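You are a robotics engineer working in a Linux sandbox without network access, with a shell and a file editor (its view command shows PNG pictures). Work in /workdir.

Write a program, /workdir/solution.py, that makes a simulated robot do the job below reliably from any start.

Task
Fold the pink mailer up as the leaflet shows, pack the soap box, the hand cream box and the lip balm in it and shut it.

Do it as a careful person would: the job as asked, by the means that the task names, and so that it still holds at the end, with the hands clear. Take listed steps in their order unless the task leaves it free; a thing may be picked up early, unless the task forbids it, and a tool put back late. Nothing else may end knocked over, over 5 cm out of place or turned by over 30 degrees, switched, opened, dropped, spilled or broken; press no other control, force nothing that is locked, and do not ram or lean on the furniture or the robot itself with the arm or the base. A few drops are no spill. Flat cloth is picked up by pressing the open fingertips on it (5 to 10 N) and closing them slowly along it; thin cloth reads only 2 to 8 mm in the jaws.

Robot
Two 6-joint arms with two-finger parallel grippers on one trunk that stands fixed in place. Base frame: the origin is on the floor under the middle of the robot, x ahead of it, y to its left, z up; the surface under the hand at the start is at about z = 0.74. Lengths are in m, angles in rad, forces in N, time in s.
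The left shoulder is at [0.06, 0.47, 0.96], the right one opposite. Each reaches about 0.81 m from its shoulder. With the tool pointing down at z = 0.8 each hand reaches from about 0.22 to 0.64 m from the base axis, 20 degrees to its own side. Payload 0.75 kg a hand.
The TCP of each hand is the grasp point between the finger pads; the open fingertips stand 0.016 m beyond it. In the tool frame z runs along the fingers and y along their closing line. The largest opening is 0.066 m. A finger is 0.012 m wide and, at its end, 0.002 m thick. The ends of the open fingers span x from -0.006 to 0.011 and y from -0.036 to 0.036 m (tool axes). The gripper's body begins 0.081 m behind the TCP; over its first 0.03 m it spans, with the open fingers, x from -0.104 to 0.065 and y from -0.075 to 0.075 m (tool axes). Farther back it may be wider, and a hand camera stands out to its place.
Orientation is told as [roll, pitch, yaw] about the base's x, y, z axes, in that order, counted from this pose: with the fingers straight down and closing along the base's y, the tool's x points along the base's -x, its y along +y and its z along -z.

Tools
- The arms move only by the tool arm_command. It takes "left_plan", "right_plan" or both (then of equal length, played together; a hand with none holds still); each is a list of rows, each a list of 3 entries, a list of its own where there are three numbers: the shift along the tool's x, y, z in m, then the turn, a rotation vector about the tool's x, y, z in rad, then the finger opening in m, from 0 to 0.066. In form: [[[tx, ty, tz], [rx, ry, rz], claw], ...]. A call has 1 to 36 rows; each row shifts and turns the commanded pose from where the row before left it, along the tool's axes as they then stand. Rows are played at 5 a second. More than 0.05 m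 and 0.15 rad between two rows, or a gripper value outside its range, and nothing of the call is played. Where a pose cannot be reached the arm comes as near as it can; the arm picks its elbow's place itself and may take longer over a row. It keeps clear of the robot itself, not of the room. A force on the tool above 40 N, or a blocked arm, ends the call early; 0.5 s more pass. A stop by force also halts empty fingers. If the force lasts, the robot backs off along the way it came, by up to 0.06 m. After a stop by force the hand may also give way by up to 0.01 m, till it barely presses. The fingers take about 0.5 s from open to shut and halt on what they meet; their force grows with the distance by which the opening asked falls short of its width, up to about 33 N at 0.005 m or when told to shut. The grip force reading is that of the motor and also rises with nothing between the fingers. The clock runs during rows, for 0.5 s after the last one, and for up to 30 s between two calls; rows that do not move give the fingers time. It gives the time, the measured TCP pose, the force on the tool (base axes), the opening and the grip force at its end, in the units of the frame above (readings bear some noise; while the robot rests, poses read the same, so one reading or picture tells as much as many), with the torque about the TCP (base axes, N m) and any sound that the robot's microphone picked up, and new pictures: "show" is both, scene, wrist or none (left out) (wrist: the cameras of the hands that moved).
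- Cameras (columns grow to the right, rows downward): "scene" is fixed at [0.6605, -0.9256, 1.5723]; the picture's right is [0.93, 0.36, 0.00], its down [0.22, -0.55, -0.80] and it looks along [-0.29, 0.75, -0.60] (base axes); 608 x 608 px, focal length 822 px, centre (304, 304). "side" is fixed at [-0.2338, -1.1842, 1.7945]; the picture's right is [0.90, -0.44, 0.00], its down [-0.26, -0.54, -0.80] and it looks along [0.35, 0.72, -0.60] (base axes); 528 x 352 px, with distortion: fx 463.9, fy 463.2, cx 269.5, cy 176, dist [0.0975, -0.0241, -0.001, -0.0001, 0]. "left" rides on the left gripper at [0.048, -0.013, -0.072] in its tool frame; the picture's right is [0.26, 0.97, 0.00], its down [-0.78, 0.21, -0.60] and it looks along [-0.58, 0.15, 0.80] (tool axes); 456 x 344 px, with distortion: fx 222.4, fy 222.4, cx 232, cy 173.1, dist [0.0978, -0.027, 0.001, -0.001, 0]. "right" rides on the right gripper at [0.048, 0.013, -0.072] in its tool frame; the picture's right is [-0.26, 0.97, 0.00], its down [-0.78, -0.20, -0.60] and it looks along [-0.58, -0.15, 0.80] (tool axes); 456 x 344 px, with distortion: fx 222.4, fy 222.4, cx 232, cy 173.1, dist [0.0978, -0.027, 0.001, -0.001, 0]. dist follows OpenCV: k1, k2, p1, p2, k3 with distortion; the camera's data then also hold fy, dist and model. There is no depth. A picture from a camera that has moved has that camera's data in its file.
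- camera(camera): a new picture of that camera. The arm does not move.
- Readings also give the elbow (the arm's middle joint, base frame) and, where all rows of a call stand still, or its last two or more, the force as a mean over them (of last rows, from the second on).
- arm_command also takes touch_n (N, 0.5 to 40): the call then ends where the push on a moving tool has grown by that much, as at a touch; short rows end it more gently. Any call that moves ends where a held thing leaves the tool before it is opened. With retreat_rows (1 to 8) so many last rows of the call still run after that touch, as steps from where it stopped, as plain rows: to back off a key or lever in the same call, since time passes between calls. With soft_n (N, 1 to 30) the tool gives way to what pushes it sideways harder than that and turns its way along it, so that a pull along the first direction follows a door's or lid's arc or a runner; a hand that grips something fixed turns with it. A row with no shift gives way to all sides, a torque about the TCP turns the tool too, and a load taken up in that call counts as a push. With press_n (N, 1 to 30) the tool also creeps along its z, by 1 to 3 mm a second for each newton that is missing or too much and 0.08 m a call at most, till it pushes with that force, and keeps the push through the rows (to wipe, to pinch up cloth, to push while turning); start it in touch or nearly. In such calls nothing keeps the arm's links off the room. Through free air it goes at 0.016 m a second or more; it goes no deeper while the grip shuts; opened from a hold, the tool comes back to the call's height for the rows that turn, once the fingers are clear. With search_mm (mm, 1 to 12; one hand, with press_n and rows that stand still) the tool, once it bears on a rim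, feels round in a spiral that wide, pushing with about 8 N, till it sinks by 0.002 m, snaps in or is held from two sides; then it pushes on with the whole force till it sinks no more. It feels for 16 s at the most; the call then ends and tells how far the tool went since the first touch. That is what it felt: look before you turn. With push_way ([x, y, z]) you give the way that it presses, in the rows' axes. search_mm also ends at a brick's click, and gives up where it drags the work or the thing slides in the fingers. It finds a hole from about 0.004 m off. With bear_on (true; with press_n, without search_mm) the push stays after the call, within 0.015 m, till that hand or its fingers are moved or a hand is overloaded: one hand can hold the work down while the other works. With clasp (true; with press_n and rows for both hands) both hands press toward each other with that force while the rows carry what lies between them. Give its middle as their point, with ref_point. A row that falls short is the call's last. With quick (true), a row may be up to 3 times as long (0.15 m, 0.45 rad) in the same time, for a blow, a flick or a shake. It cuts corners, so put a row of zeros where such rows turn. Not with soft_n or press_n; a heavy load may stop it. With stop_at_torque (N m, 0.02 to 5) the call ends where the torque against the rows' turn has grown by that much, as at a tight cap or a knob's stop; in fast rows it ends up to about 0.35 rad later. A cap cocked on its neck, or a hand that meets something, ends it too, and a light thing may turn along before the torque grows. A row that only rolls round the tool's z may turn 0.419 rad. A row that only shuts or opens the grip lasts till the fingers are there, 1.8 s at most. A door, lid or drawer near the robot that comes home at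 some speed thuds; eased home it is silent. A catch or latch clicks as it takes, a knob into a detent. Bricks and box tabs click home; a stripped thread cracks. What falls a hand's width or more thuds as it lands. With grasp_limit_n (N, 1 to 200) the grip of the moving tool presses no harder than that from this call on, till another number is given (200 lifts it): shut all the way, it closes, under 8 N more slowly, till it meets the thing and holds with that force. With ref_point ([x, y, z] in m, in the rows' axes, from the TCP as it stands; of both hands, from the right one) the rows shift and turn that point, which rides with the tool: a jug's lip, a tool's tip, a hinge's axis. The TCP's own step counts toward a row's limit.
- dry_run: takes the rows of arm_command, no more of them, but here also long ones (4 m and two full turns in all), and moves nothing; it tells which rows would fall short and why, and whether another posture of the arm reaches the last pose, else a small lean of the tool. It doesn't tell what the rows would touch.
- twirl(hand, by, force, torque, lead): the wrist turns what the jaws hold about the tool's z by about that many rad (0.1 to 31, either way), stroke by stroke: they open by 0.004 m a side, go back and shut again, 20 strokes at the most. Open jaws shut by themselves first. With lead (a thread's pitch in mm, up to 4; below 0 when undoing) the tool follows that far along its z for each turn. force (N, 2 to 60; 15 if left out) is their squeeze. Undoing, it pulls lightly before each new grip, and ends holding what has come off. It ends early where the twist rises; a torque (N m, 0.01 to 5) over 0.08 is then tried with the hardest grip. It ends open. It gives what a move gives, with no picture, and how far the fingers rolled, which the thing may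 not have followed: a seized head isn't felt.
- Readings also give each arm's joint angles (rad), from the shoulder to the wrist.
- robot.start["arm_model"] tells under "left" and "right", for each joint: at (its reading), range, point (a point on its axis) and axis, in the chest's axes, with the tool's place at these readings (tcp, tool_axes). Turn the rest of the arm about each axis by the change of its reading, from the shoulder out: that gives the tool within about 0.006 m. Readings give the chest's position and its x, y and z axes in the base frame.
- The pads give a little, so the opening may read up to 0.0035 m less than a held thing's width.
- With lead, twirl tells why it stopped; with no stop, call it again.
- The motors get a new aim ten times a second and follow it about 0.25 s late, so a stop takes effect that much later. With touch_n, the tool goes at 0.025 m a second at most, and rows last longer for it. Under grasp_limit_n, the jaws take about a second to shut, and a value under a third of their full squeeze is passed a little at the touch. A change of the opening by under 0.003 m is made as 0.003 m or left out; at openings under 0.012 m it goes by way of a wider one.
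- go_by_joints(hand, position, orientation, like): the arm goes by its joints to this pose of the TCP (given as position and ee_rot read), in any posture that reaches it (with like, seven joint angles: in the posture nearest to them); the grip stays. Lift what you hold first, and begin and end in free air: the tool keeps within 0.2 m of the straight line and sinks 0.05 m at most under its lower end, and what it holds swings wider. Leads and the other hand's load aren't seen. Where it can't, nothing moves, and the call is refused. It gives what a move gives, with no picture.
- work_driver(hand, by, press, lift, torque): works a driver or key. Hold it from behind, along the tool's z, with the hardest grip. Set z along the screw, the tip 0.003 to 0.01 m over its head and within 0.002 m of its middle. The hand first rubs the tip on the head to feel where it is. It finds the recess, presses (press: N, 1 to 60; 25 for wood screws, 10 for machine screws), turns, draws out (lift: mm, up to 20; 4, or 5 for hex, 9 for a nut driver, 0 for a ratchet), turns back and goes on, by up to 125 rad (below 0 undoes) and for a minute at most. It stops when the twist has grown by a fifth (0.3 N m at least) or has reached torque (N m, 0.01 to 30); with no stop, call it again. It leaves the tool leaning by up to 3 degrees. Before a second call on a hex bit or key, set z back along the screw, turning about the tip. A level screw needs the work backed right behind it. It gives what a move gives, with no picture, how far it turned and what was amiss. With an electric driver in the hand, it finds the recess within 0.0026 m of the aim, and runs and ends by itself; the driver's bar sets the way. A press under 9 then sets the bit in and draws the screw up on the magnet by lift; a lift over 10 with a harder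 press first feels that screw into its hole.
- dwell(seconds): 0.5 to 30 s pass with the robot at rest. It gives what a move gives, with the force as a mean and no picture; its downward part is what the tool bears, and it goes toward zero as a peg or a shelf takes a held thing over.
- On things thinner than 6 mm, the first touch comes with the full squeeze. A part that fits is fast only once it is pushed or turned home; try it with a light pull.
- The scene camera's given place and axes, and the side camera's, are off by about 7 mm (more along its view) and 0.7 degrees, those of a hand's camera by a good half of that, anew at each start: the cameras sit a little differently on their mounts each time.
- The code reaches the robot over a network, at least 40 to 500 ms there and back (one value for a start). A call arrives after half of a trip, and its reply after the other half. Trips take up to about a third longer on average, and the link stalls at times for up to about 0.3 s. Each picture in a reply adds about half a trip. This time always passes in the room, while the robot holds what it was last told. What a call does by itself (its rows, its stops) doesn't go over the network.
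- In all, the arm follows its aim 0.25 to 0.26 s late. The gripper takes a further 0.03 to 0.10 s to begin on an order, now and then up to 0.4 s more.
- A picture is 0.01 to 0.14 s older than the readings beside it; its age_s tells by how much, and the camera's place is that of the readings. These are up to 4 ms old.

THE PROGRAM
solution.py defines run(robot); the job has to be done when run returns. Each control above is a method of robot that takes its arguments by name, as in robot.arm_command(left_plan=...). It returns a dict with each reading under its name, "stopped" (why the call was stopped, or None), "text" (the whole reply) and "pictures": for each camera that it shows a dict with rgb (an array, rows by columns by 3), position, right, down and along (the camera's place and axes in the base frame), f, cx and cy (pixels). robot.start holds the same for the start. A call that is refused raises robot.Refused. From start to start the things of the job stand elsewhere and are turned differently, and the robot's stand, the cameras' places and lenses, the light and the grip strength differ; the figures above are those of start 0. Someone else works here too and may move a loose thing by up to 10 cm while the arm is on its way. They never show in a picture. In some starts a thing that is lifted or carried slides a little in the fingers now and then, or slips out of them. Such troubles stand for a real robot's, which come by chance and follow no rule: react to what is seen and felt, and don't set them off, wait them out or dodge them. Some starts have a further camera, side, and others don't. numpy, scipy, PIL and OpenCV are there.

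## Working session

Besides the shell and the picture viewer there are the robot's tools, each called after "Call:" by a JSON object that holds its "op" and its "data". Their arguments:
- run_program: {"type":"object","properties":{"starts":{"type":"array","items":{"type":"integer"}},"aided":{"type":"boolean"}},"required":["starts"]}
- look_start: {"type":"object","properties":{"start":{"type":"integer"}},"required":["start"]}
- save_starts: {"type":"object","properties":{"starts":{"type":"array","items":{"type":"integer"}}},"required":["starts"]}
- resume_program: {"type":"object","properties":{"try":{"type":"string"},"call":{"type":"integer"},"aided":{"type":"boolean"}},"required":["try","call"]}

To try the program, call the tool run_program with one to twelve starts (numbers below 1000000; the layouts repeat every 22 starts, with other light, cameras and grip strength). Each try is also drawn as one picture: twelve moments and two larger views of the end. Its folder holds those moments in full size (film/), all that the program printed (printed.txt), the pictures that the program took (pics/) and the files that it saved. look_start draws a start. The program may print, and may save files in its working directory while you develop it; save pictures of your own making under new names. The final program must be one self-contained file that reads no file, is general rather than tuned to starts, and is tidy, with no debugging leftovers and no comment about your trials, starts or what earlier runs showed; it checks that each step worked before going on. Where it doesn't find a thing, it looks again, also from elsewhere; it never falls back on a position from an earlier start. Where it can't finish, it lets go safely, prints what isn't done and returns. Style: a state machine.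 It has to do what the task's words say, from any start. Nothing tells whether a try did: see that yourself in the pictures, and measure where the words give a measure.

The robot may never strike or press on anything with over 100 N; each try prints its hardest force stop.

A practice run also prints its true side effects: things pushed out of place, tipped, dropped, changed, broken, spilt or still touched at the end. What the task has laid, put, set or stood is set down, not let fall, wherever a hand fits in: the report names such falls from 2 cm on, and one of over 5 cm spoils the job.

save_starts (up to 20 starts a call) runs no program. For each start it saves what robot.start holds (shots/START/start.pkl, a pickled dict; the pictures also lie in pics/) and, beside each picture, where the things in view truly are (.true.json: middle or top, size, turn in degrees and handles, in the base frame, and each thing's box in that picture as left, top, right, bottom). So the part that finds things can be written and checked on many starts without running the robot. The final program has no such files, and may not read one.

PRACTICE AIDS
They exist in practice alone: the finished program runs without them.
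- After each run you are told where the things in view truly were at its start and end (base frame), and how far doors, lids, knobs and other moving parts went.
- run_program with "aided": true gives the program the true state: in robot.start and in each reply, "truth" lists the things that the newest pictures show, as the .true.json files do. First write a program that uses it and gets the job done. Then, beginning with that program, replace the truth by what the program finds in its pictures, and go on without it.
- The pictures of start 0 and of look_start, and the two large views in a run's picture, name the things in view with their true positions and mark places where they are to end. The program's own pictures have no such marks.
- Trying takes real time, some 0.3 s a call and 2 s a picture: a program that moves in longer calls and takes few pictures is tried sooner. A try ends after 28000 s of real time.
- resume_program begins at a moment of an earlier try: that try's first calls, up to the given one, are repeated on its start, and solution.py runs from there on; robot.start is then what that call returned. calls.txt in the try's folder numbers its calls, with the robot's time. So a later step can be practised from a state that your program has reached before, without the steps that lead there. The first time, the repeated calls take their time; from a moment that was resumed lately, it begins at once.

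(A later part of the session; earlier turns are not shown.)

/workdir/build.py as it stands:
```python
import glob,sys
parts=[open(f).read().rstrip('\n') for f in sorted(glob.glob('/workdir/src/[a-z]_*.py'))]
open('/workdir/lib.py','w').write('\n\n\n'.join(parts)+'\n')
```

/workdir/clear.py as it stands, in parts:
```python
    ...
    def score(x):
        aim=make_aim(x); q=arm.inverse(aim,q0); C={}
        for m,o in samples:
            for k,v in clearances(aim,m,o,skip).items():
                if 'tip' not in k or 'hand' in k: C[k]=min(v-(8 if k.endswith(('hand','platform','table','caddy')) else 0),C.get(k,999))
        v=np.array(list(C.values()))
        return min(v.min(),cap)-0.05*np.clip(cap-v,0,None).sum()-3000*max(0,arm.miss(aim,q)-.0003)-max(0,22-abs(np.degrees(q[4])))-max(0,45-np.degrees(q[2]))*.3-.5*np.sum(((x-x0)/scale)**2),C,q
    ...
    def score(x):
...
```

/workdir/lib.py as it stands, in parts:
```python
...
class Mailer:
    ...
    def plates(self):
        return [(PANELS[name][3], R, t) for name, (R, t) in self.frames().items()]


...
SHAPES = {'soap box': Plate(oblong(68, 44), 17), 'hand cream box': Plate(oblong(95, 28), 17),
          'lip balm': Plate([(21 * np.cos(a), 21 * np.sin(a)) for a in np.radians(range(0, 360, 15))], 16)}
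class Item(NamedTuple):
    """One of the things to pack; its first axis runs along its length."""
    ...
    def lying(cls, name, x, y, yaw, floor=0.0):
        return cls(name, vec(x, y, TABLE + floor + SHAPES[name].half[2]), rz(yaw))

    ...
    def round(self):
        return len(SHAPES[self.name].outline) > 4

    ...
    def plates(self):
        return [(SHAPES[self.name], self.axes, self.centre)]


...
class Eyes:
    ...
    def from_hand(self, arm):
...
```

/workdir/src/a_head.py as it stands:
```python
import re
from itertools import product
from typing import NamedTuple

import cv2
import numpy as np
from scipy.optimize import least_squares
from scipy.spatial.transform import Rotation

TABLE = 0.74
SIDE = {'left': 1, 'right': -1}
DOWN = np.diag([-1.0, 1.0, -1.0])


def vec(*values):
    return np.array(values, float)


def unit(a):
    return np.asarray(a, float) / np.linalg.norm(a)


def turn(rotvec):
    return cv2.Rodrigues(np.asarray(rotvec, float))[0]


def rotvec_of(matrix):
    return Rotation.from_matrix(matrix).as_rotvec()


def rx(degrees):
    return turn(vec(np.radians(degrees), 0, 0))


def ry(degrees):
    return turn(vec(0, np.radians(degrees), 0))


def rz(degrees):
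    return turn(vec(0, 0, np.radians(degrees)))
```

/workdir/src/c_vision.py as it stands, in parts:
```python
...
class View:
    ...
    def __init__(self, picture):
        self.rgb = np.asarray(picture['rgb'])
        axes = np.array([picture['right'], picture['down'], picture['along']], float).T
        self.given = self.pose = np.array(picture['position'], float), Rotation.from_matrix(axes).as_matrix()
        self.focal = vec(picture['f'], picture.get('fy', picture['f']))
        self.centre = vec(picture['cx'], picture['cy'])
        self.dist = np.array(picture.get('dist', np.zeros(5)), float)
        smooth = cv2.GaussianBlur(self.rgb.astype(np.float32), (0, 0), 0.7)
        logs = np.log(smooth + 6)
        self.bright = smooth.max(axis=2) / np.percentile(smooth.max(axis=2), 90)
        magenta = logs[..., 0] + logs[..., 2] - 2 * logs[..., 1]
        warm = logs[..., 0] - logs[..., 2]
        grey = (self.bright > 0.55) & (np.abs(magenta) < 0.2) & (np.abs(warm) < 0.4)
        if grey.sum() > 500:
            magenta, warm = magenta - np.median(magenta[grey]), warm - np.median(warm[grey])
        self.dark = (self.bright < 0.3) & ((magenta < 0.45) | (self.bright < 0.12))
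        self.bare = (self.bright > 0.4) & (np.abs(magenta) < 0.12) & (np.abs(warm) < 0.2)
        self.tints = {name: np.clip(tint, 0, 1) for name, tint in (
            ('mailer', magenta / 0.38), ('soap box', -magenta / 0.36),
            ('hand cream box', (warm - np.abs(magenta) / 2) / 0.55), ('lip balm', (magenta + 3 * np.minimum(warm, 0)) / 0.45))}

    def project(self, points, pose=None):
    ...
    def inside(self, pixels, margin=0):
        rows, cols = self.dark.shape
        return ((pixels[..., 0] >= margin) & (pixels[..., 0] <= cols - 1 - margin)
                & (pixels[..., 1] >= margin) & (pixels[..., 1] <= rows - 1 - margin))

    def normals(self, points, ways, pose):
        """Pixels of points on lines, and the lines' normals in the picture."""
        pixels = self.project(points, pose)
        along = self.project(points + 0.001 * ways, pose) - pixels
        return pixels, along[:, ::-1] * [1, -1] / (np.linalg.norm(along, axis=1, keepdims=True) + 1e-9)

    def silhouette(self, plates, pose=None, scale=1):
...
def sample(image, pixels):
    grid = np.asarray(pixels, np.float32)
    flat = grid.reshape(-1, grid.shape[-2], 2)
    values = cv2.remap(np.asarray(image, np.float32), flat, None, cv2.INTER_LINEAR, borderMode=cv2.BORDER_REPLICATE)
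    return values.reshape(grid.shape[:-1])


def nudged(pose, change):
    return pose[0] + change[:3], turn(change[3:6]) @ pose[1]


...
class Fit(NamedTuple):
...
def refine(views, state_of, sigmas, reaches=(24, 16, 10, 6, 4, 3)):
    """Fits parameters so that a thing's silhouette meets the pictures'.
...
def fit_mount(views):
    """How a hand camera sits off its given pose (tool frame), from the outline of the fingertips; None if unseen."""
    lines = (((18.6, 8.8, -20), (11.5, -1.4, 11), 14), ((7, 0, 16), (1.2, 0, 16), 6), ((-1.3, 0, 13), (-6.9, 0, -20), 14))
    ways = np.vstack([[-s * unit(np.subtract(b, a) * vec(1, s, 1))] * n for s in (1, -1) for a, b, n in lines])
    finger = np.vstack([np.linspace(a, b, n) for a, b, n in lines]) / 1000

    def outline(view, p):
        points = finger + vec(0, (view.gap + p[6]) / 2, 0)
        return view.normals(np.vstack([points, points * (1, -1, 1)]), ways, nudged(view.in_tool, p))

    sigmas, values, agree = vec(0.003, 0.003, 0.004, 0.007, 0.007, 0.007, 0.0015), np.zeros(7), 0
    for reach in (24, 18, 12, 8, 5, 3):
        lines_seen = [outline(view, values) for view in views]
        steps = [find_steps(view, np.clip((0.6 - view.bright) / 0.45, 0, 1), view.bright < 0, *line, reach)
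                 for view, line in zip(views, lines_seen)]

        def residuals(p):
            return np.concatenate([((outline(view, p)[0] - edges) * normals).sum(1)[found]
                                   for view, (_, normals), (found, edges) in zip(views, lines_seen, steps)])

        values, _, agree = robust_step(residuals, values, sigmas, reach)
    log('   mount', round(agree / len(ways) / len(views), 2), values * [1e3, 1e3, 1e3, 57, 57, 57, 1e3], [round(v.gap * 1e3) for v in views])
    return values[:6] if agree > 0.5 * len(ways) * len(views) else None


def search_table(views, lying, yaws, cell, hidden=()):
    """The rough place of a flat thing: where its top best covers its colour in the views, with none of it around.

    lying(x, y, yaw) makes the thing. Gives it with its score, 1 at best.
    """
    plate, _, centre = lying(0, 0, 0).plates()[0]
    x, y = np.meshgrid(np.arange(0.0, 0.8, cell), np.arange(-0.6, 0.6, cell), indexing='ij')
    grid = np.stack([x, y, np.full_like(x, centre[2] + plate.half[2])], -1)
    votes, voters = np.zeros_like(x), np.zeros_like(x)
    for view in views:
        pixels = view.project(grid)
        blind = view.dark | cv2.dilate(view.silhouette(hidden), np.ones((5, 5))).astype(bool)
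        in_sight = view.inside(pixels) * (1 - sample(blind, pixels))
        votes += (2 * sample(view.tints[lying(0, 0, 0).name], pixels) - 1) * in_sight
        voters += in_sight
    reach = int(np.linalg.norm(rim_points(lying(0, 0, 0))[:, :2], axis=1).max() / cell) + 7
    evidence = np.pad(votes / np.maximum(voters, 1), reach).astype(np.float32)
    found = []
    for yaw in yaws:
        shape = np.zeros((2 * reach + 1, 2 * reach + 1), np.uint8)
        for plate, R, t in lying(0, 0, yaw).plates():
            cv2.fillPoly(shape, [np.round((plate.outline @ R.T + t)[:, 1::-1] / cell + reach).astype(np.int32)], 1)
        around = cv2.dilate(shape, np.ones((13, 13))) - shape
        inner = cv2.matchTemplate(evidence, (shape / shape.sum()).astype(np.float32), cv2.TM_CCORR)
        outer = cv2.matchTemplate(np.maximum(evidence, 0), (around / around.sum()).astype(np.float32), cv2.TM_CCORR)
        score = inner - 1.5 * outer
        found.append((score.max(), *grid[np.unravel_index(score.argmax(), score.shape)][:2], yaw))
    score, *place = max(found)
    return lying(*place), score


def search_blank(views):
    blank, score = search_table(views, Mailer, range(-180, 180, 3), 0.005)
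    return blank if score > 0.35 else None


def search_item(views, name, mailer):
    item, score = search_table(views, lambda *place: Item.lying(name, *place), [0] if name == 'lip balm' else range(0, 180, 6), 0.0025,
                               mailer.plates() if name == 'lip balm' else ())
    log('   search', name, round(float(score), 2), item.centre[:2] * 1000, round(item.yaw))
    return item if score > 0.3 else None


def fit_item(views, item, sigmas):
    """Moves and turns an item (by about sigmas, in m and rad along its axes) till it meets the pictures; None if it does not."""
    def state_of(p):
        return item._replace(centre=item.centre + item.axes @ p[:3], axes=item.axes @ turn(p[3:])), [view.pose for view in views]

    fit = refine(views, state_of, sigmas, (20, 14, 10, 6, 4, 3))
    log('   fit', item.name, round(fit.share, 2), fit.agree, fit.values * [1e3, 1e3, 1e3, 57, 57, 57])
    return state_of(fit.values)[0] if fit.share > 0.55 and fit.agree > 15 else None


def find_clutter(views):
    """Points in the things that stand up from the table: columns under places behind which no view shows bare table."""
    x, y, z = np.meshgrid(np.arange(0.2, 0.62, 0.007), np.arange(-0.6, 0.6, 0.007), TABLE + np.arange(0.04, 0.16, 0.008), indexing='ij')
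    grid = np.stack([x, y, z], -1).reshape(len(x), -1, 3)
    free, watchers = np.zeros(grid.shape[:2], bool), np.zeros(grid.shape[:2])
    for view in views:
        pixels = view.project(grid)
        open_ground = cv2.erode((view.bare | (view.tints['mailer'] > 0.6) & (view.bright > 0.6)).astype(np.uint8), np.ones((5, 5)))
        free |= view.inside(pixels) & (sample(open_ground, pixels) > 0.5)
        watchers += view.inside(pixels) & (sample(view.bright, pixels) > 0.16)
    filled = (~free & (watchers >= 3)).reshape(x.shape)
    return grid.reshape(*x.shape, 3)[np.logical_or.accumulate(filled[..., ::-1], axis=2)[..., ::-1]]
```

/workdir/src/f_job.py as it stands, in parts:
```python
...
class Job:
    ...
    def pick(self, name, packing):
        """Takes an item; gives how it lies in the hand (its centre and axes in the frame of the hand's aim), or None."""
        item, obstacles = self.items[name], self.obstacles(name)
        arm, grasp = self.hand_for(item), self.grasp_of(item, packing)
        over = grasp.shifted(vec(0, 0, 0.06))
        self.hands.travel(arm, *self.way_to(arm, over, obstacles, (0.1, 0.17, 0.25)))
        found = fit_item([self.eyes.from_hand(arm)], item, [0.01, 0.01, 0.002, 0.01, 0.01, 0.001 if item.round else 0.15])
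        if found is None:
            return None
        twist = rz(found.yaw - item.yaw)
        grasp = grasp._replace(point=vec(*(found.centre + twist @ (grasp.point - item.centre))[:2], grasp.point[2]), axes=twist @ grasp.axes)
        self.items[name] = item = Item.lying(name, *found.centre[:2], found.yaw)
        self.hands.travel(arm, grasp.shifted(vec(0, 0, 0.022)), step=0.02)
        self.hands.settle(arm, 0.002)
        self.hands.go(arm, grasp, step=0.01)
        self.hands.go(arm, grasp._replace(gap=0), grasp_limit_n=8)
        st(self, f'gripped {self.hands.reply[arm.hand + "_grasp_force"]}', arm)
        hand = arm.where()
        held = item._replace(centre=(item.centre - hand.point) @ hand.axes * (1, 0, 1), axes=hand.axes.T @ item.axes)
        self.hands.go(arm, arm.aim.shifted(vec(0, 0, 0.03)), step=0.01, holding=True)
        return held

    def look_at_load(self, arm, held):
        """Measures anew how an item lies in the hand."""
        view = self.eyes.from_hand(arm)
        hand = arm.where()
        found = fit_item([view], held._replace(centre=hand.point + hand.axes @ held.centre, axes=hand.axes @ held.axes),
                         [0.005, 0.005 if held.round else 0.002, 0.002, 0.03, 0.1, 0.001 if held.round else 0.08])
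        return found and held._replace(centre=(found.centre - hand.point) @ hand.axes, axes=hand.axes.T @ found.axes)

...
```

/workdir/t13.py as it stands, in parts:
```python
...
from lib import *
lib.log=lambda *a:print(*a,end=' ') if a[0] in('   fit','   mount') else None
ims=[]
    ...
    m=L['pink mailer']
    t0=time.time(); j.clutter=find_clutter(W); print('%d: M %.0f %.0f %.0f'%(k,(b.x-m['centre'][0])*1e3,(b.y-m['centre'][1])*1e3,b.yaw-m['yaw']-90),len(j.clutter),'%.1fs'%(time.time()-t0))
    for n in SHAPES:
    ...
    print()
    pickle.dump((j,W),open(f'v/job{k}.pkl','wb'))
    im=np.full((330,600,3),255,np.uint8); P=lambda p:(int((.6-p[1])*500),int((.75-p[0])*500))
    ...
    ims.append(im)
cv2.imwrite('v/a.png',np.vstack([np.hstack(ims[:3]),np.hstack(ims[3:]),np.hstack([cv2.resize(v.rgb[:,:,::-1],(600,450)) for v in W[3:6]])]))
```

View /workdir/v/a.png

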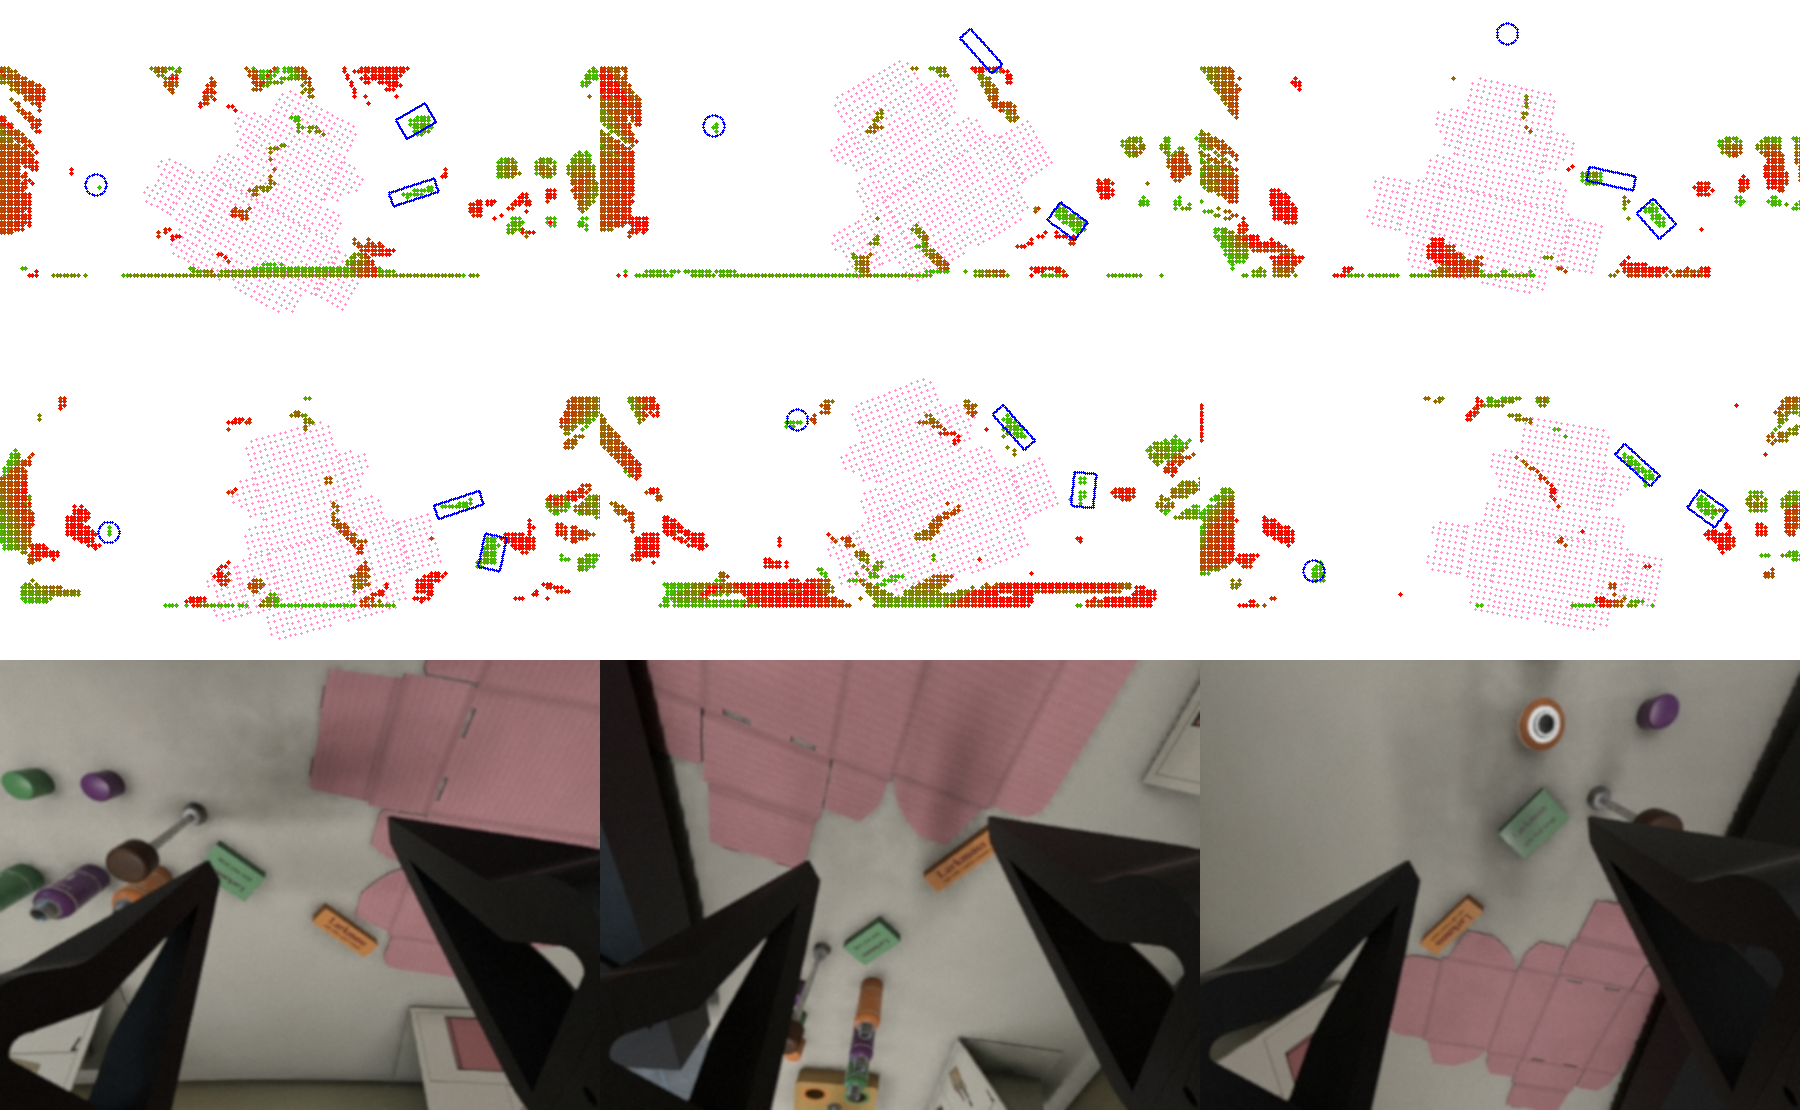

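```bash
cd /workdir && python3 - <<'E'
p='/workdir/src/c_vision.py'; s=open(p).read()
s=s.replace('''    def outline(view, p):
        points = finger + vec(0, (view.gap + p[6]) / 2, 0)
        return view.normals(np.vstack([points, points * (1, -1, 1)]), ways, nudged(view.in_tool, p))

    sigmas, values, agree = vec(0.003, 0.003, 0.004, 0.007, 0.007, 0.007, 0.0015), np.zeros(7), 0
''','''    def outline(view, p):
        play = p[6:].reshape(-1, 2)[views.index(view)]
        points = [(finger + vec(0, view.gap / 2 + shift, 0)) * (1, s, 1) for s, shift in zip((1, -1), play)]
        return view.normals(np.vstack(points), ways, nudged(view.in_tool, p))

    sigmas = np.r_[0.003, 0.003, 0.004, 0.007, 0.007, 0.007, [0.0007] * 2 * len(views)]
    values, agree = np.zeros(len(sigmas)), 0
''').replace("values * [1e3, 1e3, 1e3, 57, 57, 57, 1e3], [round(v.gap * 1e3) for v in views])","values[:6] * [1e3, 1e3, 1e3, 57, 57, 57], values[6:] * 1e3)").replace("agree > 0.5 * len(ways)","agree > 0.4 * len(ways)")
s=s.replace("""        self.bare = (self.bright > 0.4) & (np.abs(magenta) < 0.12) & (np.abs(warm) < 0.2)
""","""        pink = (magenta > 0.2) & (magenta < 0.55) & (warm > 0.05) & (warm < 0.35)
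        self.bare = (self.bright > 0.45) & (pink | (np.abs(magenta) < 0.12) & (np.abs(warm) < 0.15))
        self.coloured = (self.bright > 0.2) & ~pink & ((np.abs(magenta) > 0.25) | (warm > 0.25))
""")
a=s.index("def find_clutter")
s=s[:a]+'''def find_clutter(views, items):
    """Points in the other things that stand on the table: columns under places that look coloured from all sides."""
    x, y, z = np.meshgrid(np.arange(0.2, 0.62, 0.007), np.arange(-0.6, 0.6, 0.007), TABLE + np.arange(0.025, 0.16, 0.008), indexing='ij')
    grid = np.stack([x, y, z], -1).reshape(len(x), -1, 3)
    free, witnesses = np.zeros(grid.shape[:2], bool), np.zeros(grid.shape[:2])
    for view in views:
        pixels = view.project(grid)
        known = cv2.dilate(view.silhouette([item.plates()[0] for item in items]), np.ones((7, 7))) > 0
        free |= view.inside(pixels) & (sample(cv2.erode(np.uint8(view.bare | known), np.ones((5, 5))), pixels) > 0.5)
        witnesses += view.inside(pixels) & (sample(view.coloured & ~known, pixels) > 0.5)
    filled = (~free & (witnesses >= np.clip(witnesses.max() - 2, 2, 3))).reshape(x.shape)
    return grid.reshape(*x.shape, 3)[np.logical_or.accumulate(filled[..., ::-1], axis=2)[..., ::-1]]
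'''
s=s.replace("""    found = []
    for yaw in yaws:""","""    best, best_yaw = np.full_like(x, -1), np.zeros_like(x)
    for yaw in yaws:""")
s=s.replace("""        score = inner - 1.5 * outer
        found.append((score.max(), *grid[np.unravel_index(score.argmax(), score.shape)][:2], yaw))
    score, *place = max(found)
    return lying(*place), score
""","""        best_yaw[inner - outer > best] = yaw
        best = np.maximum(best, inner - outer)
    best[np.hypot(x - SHOULDER[0], np.abs(y) - SHOULDER[1]) > 0.73] = -1
    while best.max() > 0.3:
        peak = np.unravel_index(best.argmax(), best.shape)
        log('   peak', round(best[peak], 2))
        yield lying(x[peak], y[peak], best_yaw[peak])
        best[np.hypot(x - x[peak], y - y[peak]) < 0.05] = -1
""")
s=s.replace('''"""The rough place of a flat thing: where its top best covers its colour in the views, with none of it around.

    lying(x, y, yaw) makes the thing. Gives it with its score, 1 at best.''','''"""Likely places of a flat thing, the best first: where its top covers its colour in the views, with none around.

    lying(x, y, yaw) makes the thing.''')
a=s.index("def search_blank"); b=s.index("def fit_item")
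s=s[:a]+'''def search_blank(views):
    return next(search_table(views, Mailer, range(-180, 180, 3), 0.005), None)


def search_item(views, name, mailer):
    """Where the item lies on the table, or None."""
    disc = Item.lying(name, 0, 0, 0).round
    for guess in islice(search_table(views, partial(Item.lying, name), [0] if disc else range(0, 180, 6), 0.0025,
                                     mailer.plates() if disc else ()), 4):
        fits = [fit_item(view, guess, [0.006, 0.006, 0.001, 0.01, 0.01, 0.1]) for view in views if view.arm]
        if sum(fit is not None for fit in fits) >= 2:
            return guess
    return None


'''+s[b:]
s=s.replace("def fit_item(views, item, sigmas):","def fit_item(view, item, sigmas):").replace("till it meets the pictures; None if it does not","till it meets the picture; None if it does not")
s=s.replace("turn(p[3:])), [view.pose for view in views]","turn(p[3:] * (1, 1, not item.round))), [view.pose]").replace("fit = refine(views, state_of, sigmas, (20, 14, 10, 6, 4, 3))","fit = refine([view], state_of, sigmas, (20, 14, 10, 6, 4, 3))")
s=s.replace("log('   fit', item.name, round(fit.share, 2), fit.agree, fit.values * [1e3, 1e3, 1e3, 57, 57, 57])","log('   fit', f'{fit.share:.2f}/{fit.agree}', fit.values * [1e3, 1e3, 1e3, 57, 57, 57])")
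open(p,'w').write(s)
p='/workdir/src/a_head.py'; s=open(p).read()
s=s.replace("from itertools import product","from functools import partial\nfrom itertools import islice, product").replace("TABLE = 0.74\n","TABLE = 0.74\nSHOULDER = (0.06, 0.47)\n"); open(p,'w').write(s)
p='/workdir/src/f_job.py'; s=open(p).read()
s=s.replace("fit_item([self.eyes.from_hand(arm)], item, [0.01, 0.01, 0.002, 0.01, 0.01, 0.001 if item.round else 0.15])","fit_item(self.eyes.from_hand(arm), item, [0.01, 0.01, 0.002, 0.01, 0.01, 0.15])").replace("fit_item([view], held","fit_item(view, held").replace("0.001 if held.round else 0.08","0.08")
open(p,'w').write(s)
s=open('/workdir/t13.py').read()
s=s.replace("lib.log=lambda *a:print(*a,end=' ') if a[0] in('   fit','   mount') else None","lib.log=lambda *a:print(a[1],end=' ') if a[0] in('   fit','   peak') else print(*a) if a[0]=='   mount' else None")
a=s.index("    t0=time.time()"); b=s.index("    pickle.dump")
s=s[:a]+"""    print('%d: M %.0f %.0f %.0f'%(k,(b.x-m['centre'][0])*1e3,(b.y-m['centre'][1])*1e3,b.yaw-m['yaw']-90))
    for n in SHAPES:
        it=search_item(W,n,b)
        if it: j.items[n]=it
        print(it and (it.centre[:2]-L[n]['centre'][:2])*1e3)
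    j.clutter=find_clutter(W,j.items.values())
"""+s[b:]
s=s.replace(",np.hstack([cv2.resize(v.rgb[:,:,::-1],(600,450)) for v in W[3:6]])","")
open('/workdir/t13.py','w').write(s)
E
python3 build.py; python3 t13.py
```

```text
0.59    mount 0.87 [-1.9  2.  -2.   0.5  0.  -0.1] [ 0.2  0.2 -0.1 -0.1 -0.1  0.1  0.1 -0.1]
   mount 0.71 [-1.2 -6.1  5.5 -0.2  0.   0.1] [ 0.7 -0.   0.   0.5 -0.1 -0.  -0.2 -0.4]
2: M 8 0 0
0.46 0.00/0 0.00/0 0.00/0 0.99/67 1.02/41 1.02/42 [ 5.5 -0. ]
0.57 0.00/0 0.00/0 0.00/0 0.98/53 0.34/28 0.91/89 [ 5.  -0.5]
0.7 0.83/20 0.79/19 1.15/23 0.00/0 0.00/0 0.00/0 [6.  0.5]Traceback (most recent call last):
  File "/workdir/t13.py", line 21, in <module>
    j.clutter=find_clutter(W,j.items.values())
              ~~~~~~~~~~~~^^^^^^^^^^^^^^^^^^^^
  File "/workdir/lib.py", line 444, in find_clutter
    witnesses += view.inside(pixels) & (sample(view.coloured & ~known, pixels) > 0.5)
                                               ^^^^^^^^^^^^^
AttributeError: 'View' object has no attribute 'coloured'
```

View /workdir/v/a.png

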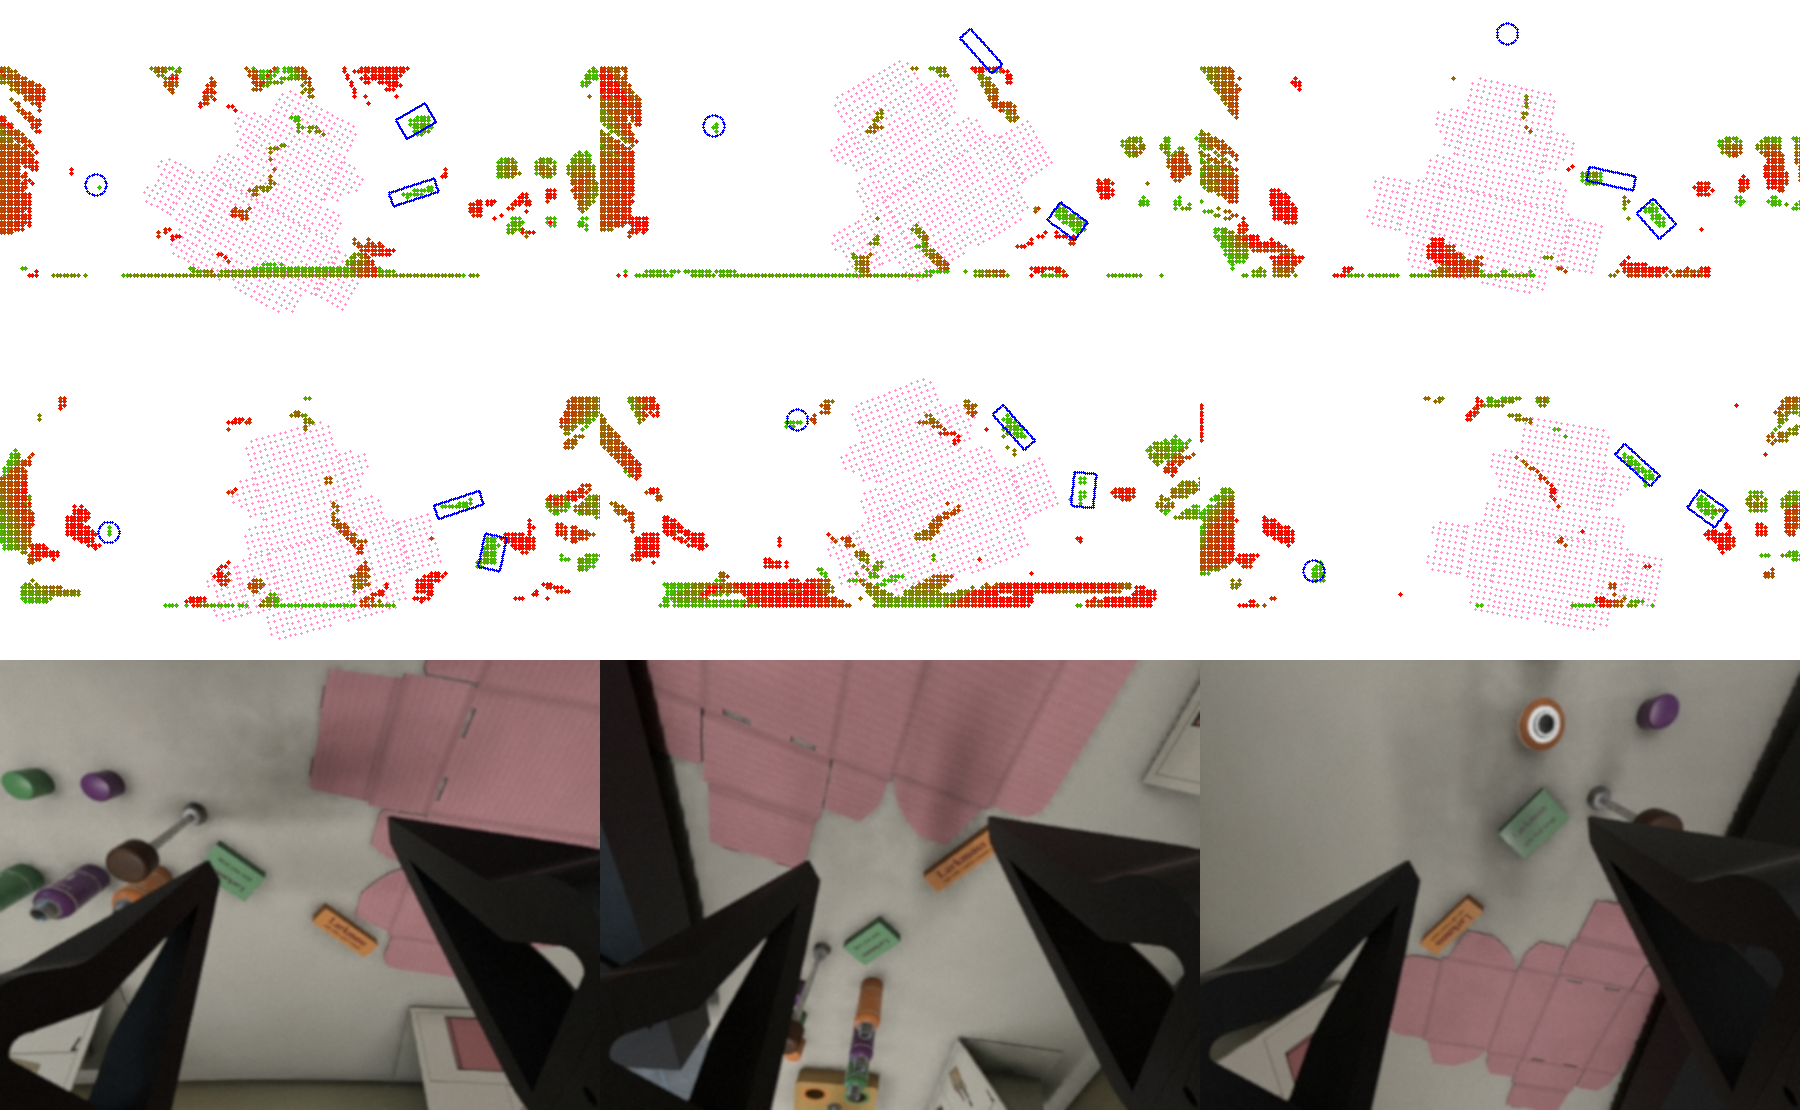

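```bash
cd /workdir && ls && wc -l src/*.py && cat src/a_head.py src/b_model.py
```

```text
__pycache__
build.py
clear.py
dev.py
dry.py
exp.py
geo.py
harness.py
last.sh
lg.sh
lib.py
mont.py
pics
runs
shots
solution.py
src
start0
t1.py
t10.py
t11.py
t12.py
t13.py
t2.py
t3.py
t4.py
t5.py
t6.py
t7.py
t8.py
t9.py
v
viz.py
   42 src/a_head.py
  134 src/b_model.py
  266 src/c_vision.py
  288 src/d_arm.py
  112 src/e_eyes.py
  533 src/f_job.py
    1 src/z_dev.py
 1376 total
import re
from functools import partial
from itertools import islice, product
from typing import NamedTuple

import cv2
import numpy as np
from scipy.optimize import least_squares
from scipy.spatial.transform import Rotation

TABLE = 0.74
SHOULDER = (0.06, 0.47)
SIDE = {'left': 1, 'right': -1}
DOWN = np.diag([-1.0, 1.0, -1.0])


def vec(*values):
    return np.array(values, float)


def unit(a):
    return np.asarray(a, float) / np.linalg.norm(a)


def turn(rotvec):
    return cv2.Rodrigues(np.asarray(rotvec, float))[0]


def rotvec_of(matrix):
    return Rotation.from_matrix(matrix).as_rotvec()


def rx(degrees):
    return turn(vec(np.radians(degrees), 0, 0))


def ry(degrees):
    return turn(vec(0, np.radians(degrees), 0))


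def rz(degrees):
    return turn(vec(0, 0, np.radians(degrees)))
# ---------------------------------------------------------------- shapes
# Mailer frame: origin on the table under the middle of the base, u toward the
# lid, v to the left, w up. Outlines and places in this frame are in mm.

CARD = 3.0
HALF_DEPTH, HALF_WIDTH, HEIGHT = 56.5, 98.3, 63.0


class Plate:
    """A prism: its outline, points along the rims of both faces with the rims' directions, and points all over it (m)."""

    def __init__(self, outline, thickness):
        self.outline = np.array([(u, v, 0) for u, v in outline]) / 1000
        self.half = vec(0, 0, thickness / 2000)
        points, ways = [], []
        for a, b in zip(self.outline, np.roll(self.outline, -1, axis=0)):
            count = max(1, round(np.linalg.norm(b - a) / 0.004))
            points += [a + (b - a) * (i + 0.5) / count for i in range(count)]
            ways += [unit(b - a)] * count
        self.rim, self.ways = np.vstack([points + self.half, points - self.half]), np.vstack([ways, ways])
        contour = self.outline[:, :2].astype(np.float32)
        u, v = (np.arange(low + 0.003, high, 0.012) for low, high in zip(contour.min(0), contour.max(0)))
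        self.face = np.array([(a, b, 0) for a in u for b in v if cv2.pointPolygonTest(contour, (a, b), False) > 0])


def mirrored(half):
    return half + [(u, -v) for u, v in half[::-1]]


def make_panels():
    """name: (parent, point on the hinge, hinge axis, plate), all on the flat blank"""
    panels = {
        'base': (None, (0, 0), (1, 0), mirrored([(-56.5, 98.3), (56.5, 98.3)])),
        'front': ('base', (-56.5, 0), (0, 1), mirrored([(-109, 3), (-112, 8), (-119, 10), (-119, 95), (-56.5, 95)])),
        'back': ('base', (56.5, 0), (0, -1), mirrored([(56.5, 95), (119.4, 95)])),
        'lid': ('back', (119.4, 0), (0, -1), mirrored([(119.4, 87.5), (229.1, 87.5)])),
        'tuck': ('lid', (229.1, 0), (0, -1), mirrored([(229.1, 86), (266, 86), (273, 84.6), (279, 80.7),
                                                      (283, 75), (284.5, 68)])),
    }
    ear = [(60, 95), (60, 142), (63, 145), (103, 145), (116, 122), (118, 95)]
    sides = {
        'front ear': ('front', 95, [(-u, v) for u, v in ear]),
        'back ear': ('back', 95, ear),
        'outer': ('base', 98.3, [(-56.5, 98.3), (-56.5, 161.3), (56.5, 161.3), (56.5, 98.3)]),
        'top': ('{} outer', 161.3, [(-53, 161.3), (-53, 168.3), (53, 168.3), (53, 161.3)]),
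        'inner': ('{} top', 168.3, [(-53, 168.3), (-50.5, 229), (-39, 229), (-38, 232), (-22, 232), (-21, 229),
                                    (21, 229), (22, 232), (38, 232), (39, 229), (50.5, 229), (53, 168.3)]),
        'wing': ('lid', 87.5, [(121, 87.5), (123, 98), (131, 111), (145, 124), (170, 140), (199, 141), (220, 87.5)]),
    }
    for hand, s in SIDE.items():
        for name, (parent, v0, outline) in sides.items():
            panels[f'{hand} {name}'] = (parent.format(hand), (0, s * v0), (s, 0), [(u, s * v) for u, v in outline])
    return {name: (parent, vec(*point, 0) / 1000, vec(*axis, 0), Plate(outline, CARD))
            for name, (parent, point, axis, outline) in panels.items()}


PANELS = make_panels()


class Mailer:
    """Where the mailer lies (x, y in m, yaw in degrees) and how far each crease is folded (degrees)."""
    name = 'mailer'

    def __init__(self, x, y, yaw, folds=None):
        self.x, self.y, self.yaw = x, y, yaw
        self.folds = dict.fromkeys(PANELS, 0.0) | (folds or {})
        self.origin, self.axes = vec(x, y, TABLE), rz(yaw)

    def moved(self, x, y, yaw):
        return Mailer(self.x + x, self.y + y, self.yaw + yaw, self.folds)

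    def folded(self, folds):
        return Mailer(self.x, self.y, self.yaw, self.folds | folds)

    def point(self, u, v, w):
        return self.origin + self.axes @ vec(u, v, w) / 1000

    def local(self, point):
        return (point - self.origin) @ self.axes * 1000

    def frames(self):
        """For each panel (R, t), which carry its place on the flat blank into the base frame."""
        out = {'base': (self.axes, self.point(0, 0, CARD / 2))}
        for name, (parent, point, axis, _) in PANELS.items():
            if parent:
                R, t = out[parent]
                fold = turn(axis * np.radians(self.folds[name]))
                out[name] = R @ fold, t + R @ (point - fold @ point)
        return out

    def plates(self):
        return [(PANELS[name][3], R, t) for name, (R, t) in self.frames().items()]


def oblong(length, width):
    return mirrored([(-length / 2, width / 2), (length / 2, width / 2)])


SHAPES = {'soap box': Plate(oblong(68, 44), 17), 'hand cream box': Plate(oblong(95, 28), 17),
          'lip balm': Plate([(21 * np.cos(a), 21 * np.sin(a)) for a in np.radians(range(0, 360, 15))], 16)}


class Item(NamedTuple):
    """One of the things to pack; its first axis runs along its length."""
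    name: str
    centre: np.ndarray
    axes: np.ndarray

    @classmethod
    def lying(cls, name, x, y, yaw, floor=0.0):
        return cls(name, vec(x, y, TABLE + floor + SHAPES[name].half[2]), rz(yaw))

    @property
    def round(self):
        return len(SHAPES[self.name].outline) > 4

    @property
    def width(self):
        return np.ptp(SHAPES[self.name].outline[:, 1])

    @property
    def yaw(self):
        return np.degrees(np.arctan2(self.axes[1, 0], self.axes[0, 0]))

    def plates(self):
        return [(SHAPES[self.name], self.axes, self.centre)]


def rim_points(thing):
    return np.vstack([plate.rim @ R.T + t for plate, R, t in thing.plates()])


def face_points(thing):
    return np.vstack([plate.face @ R.T + t for plate, R, t in thing.plates()])
```

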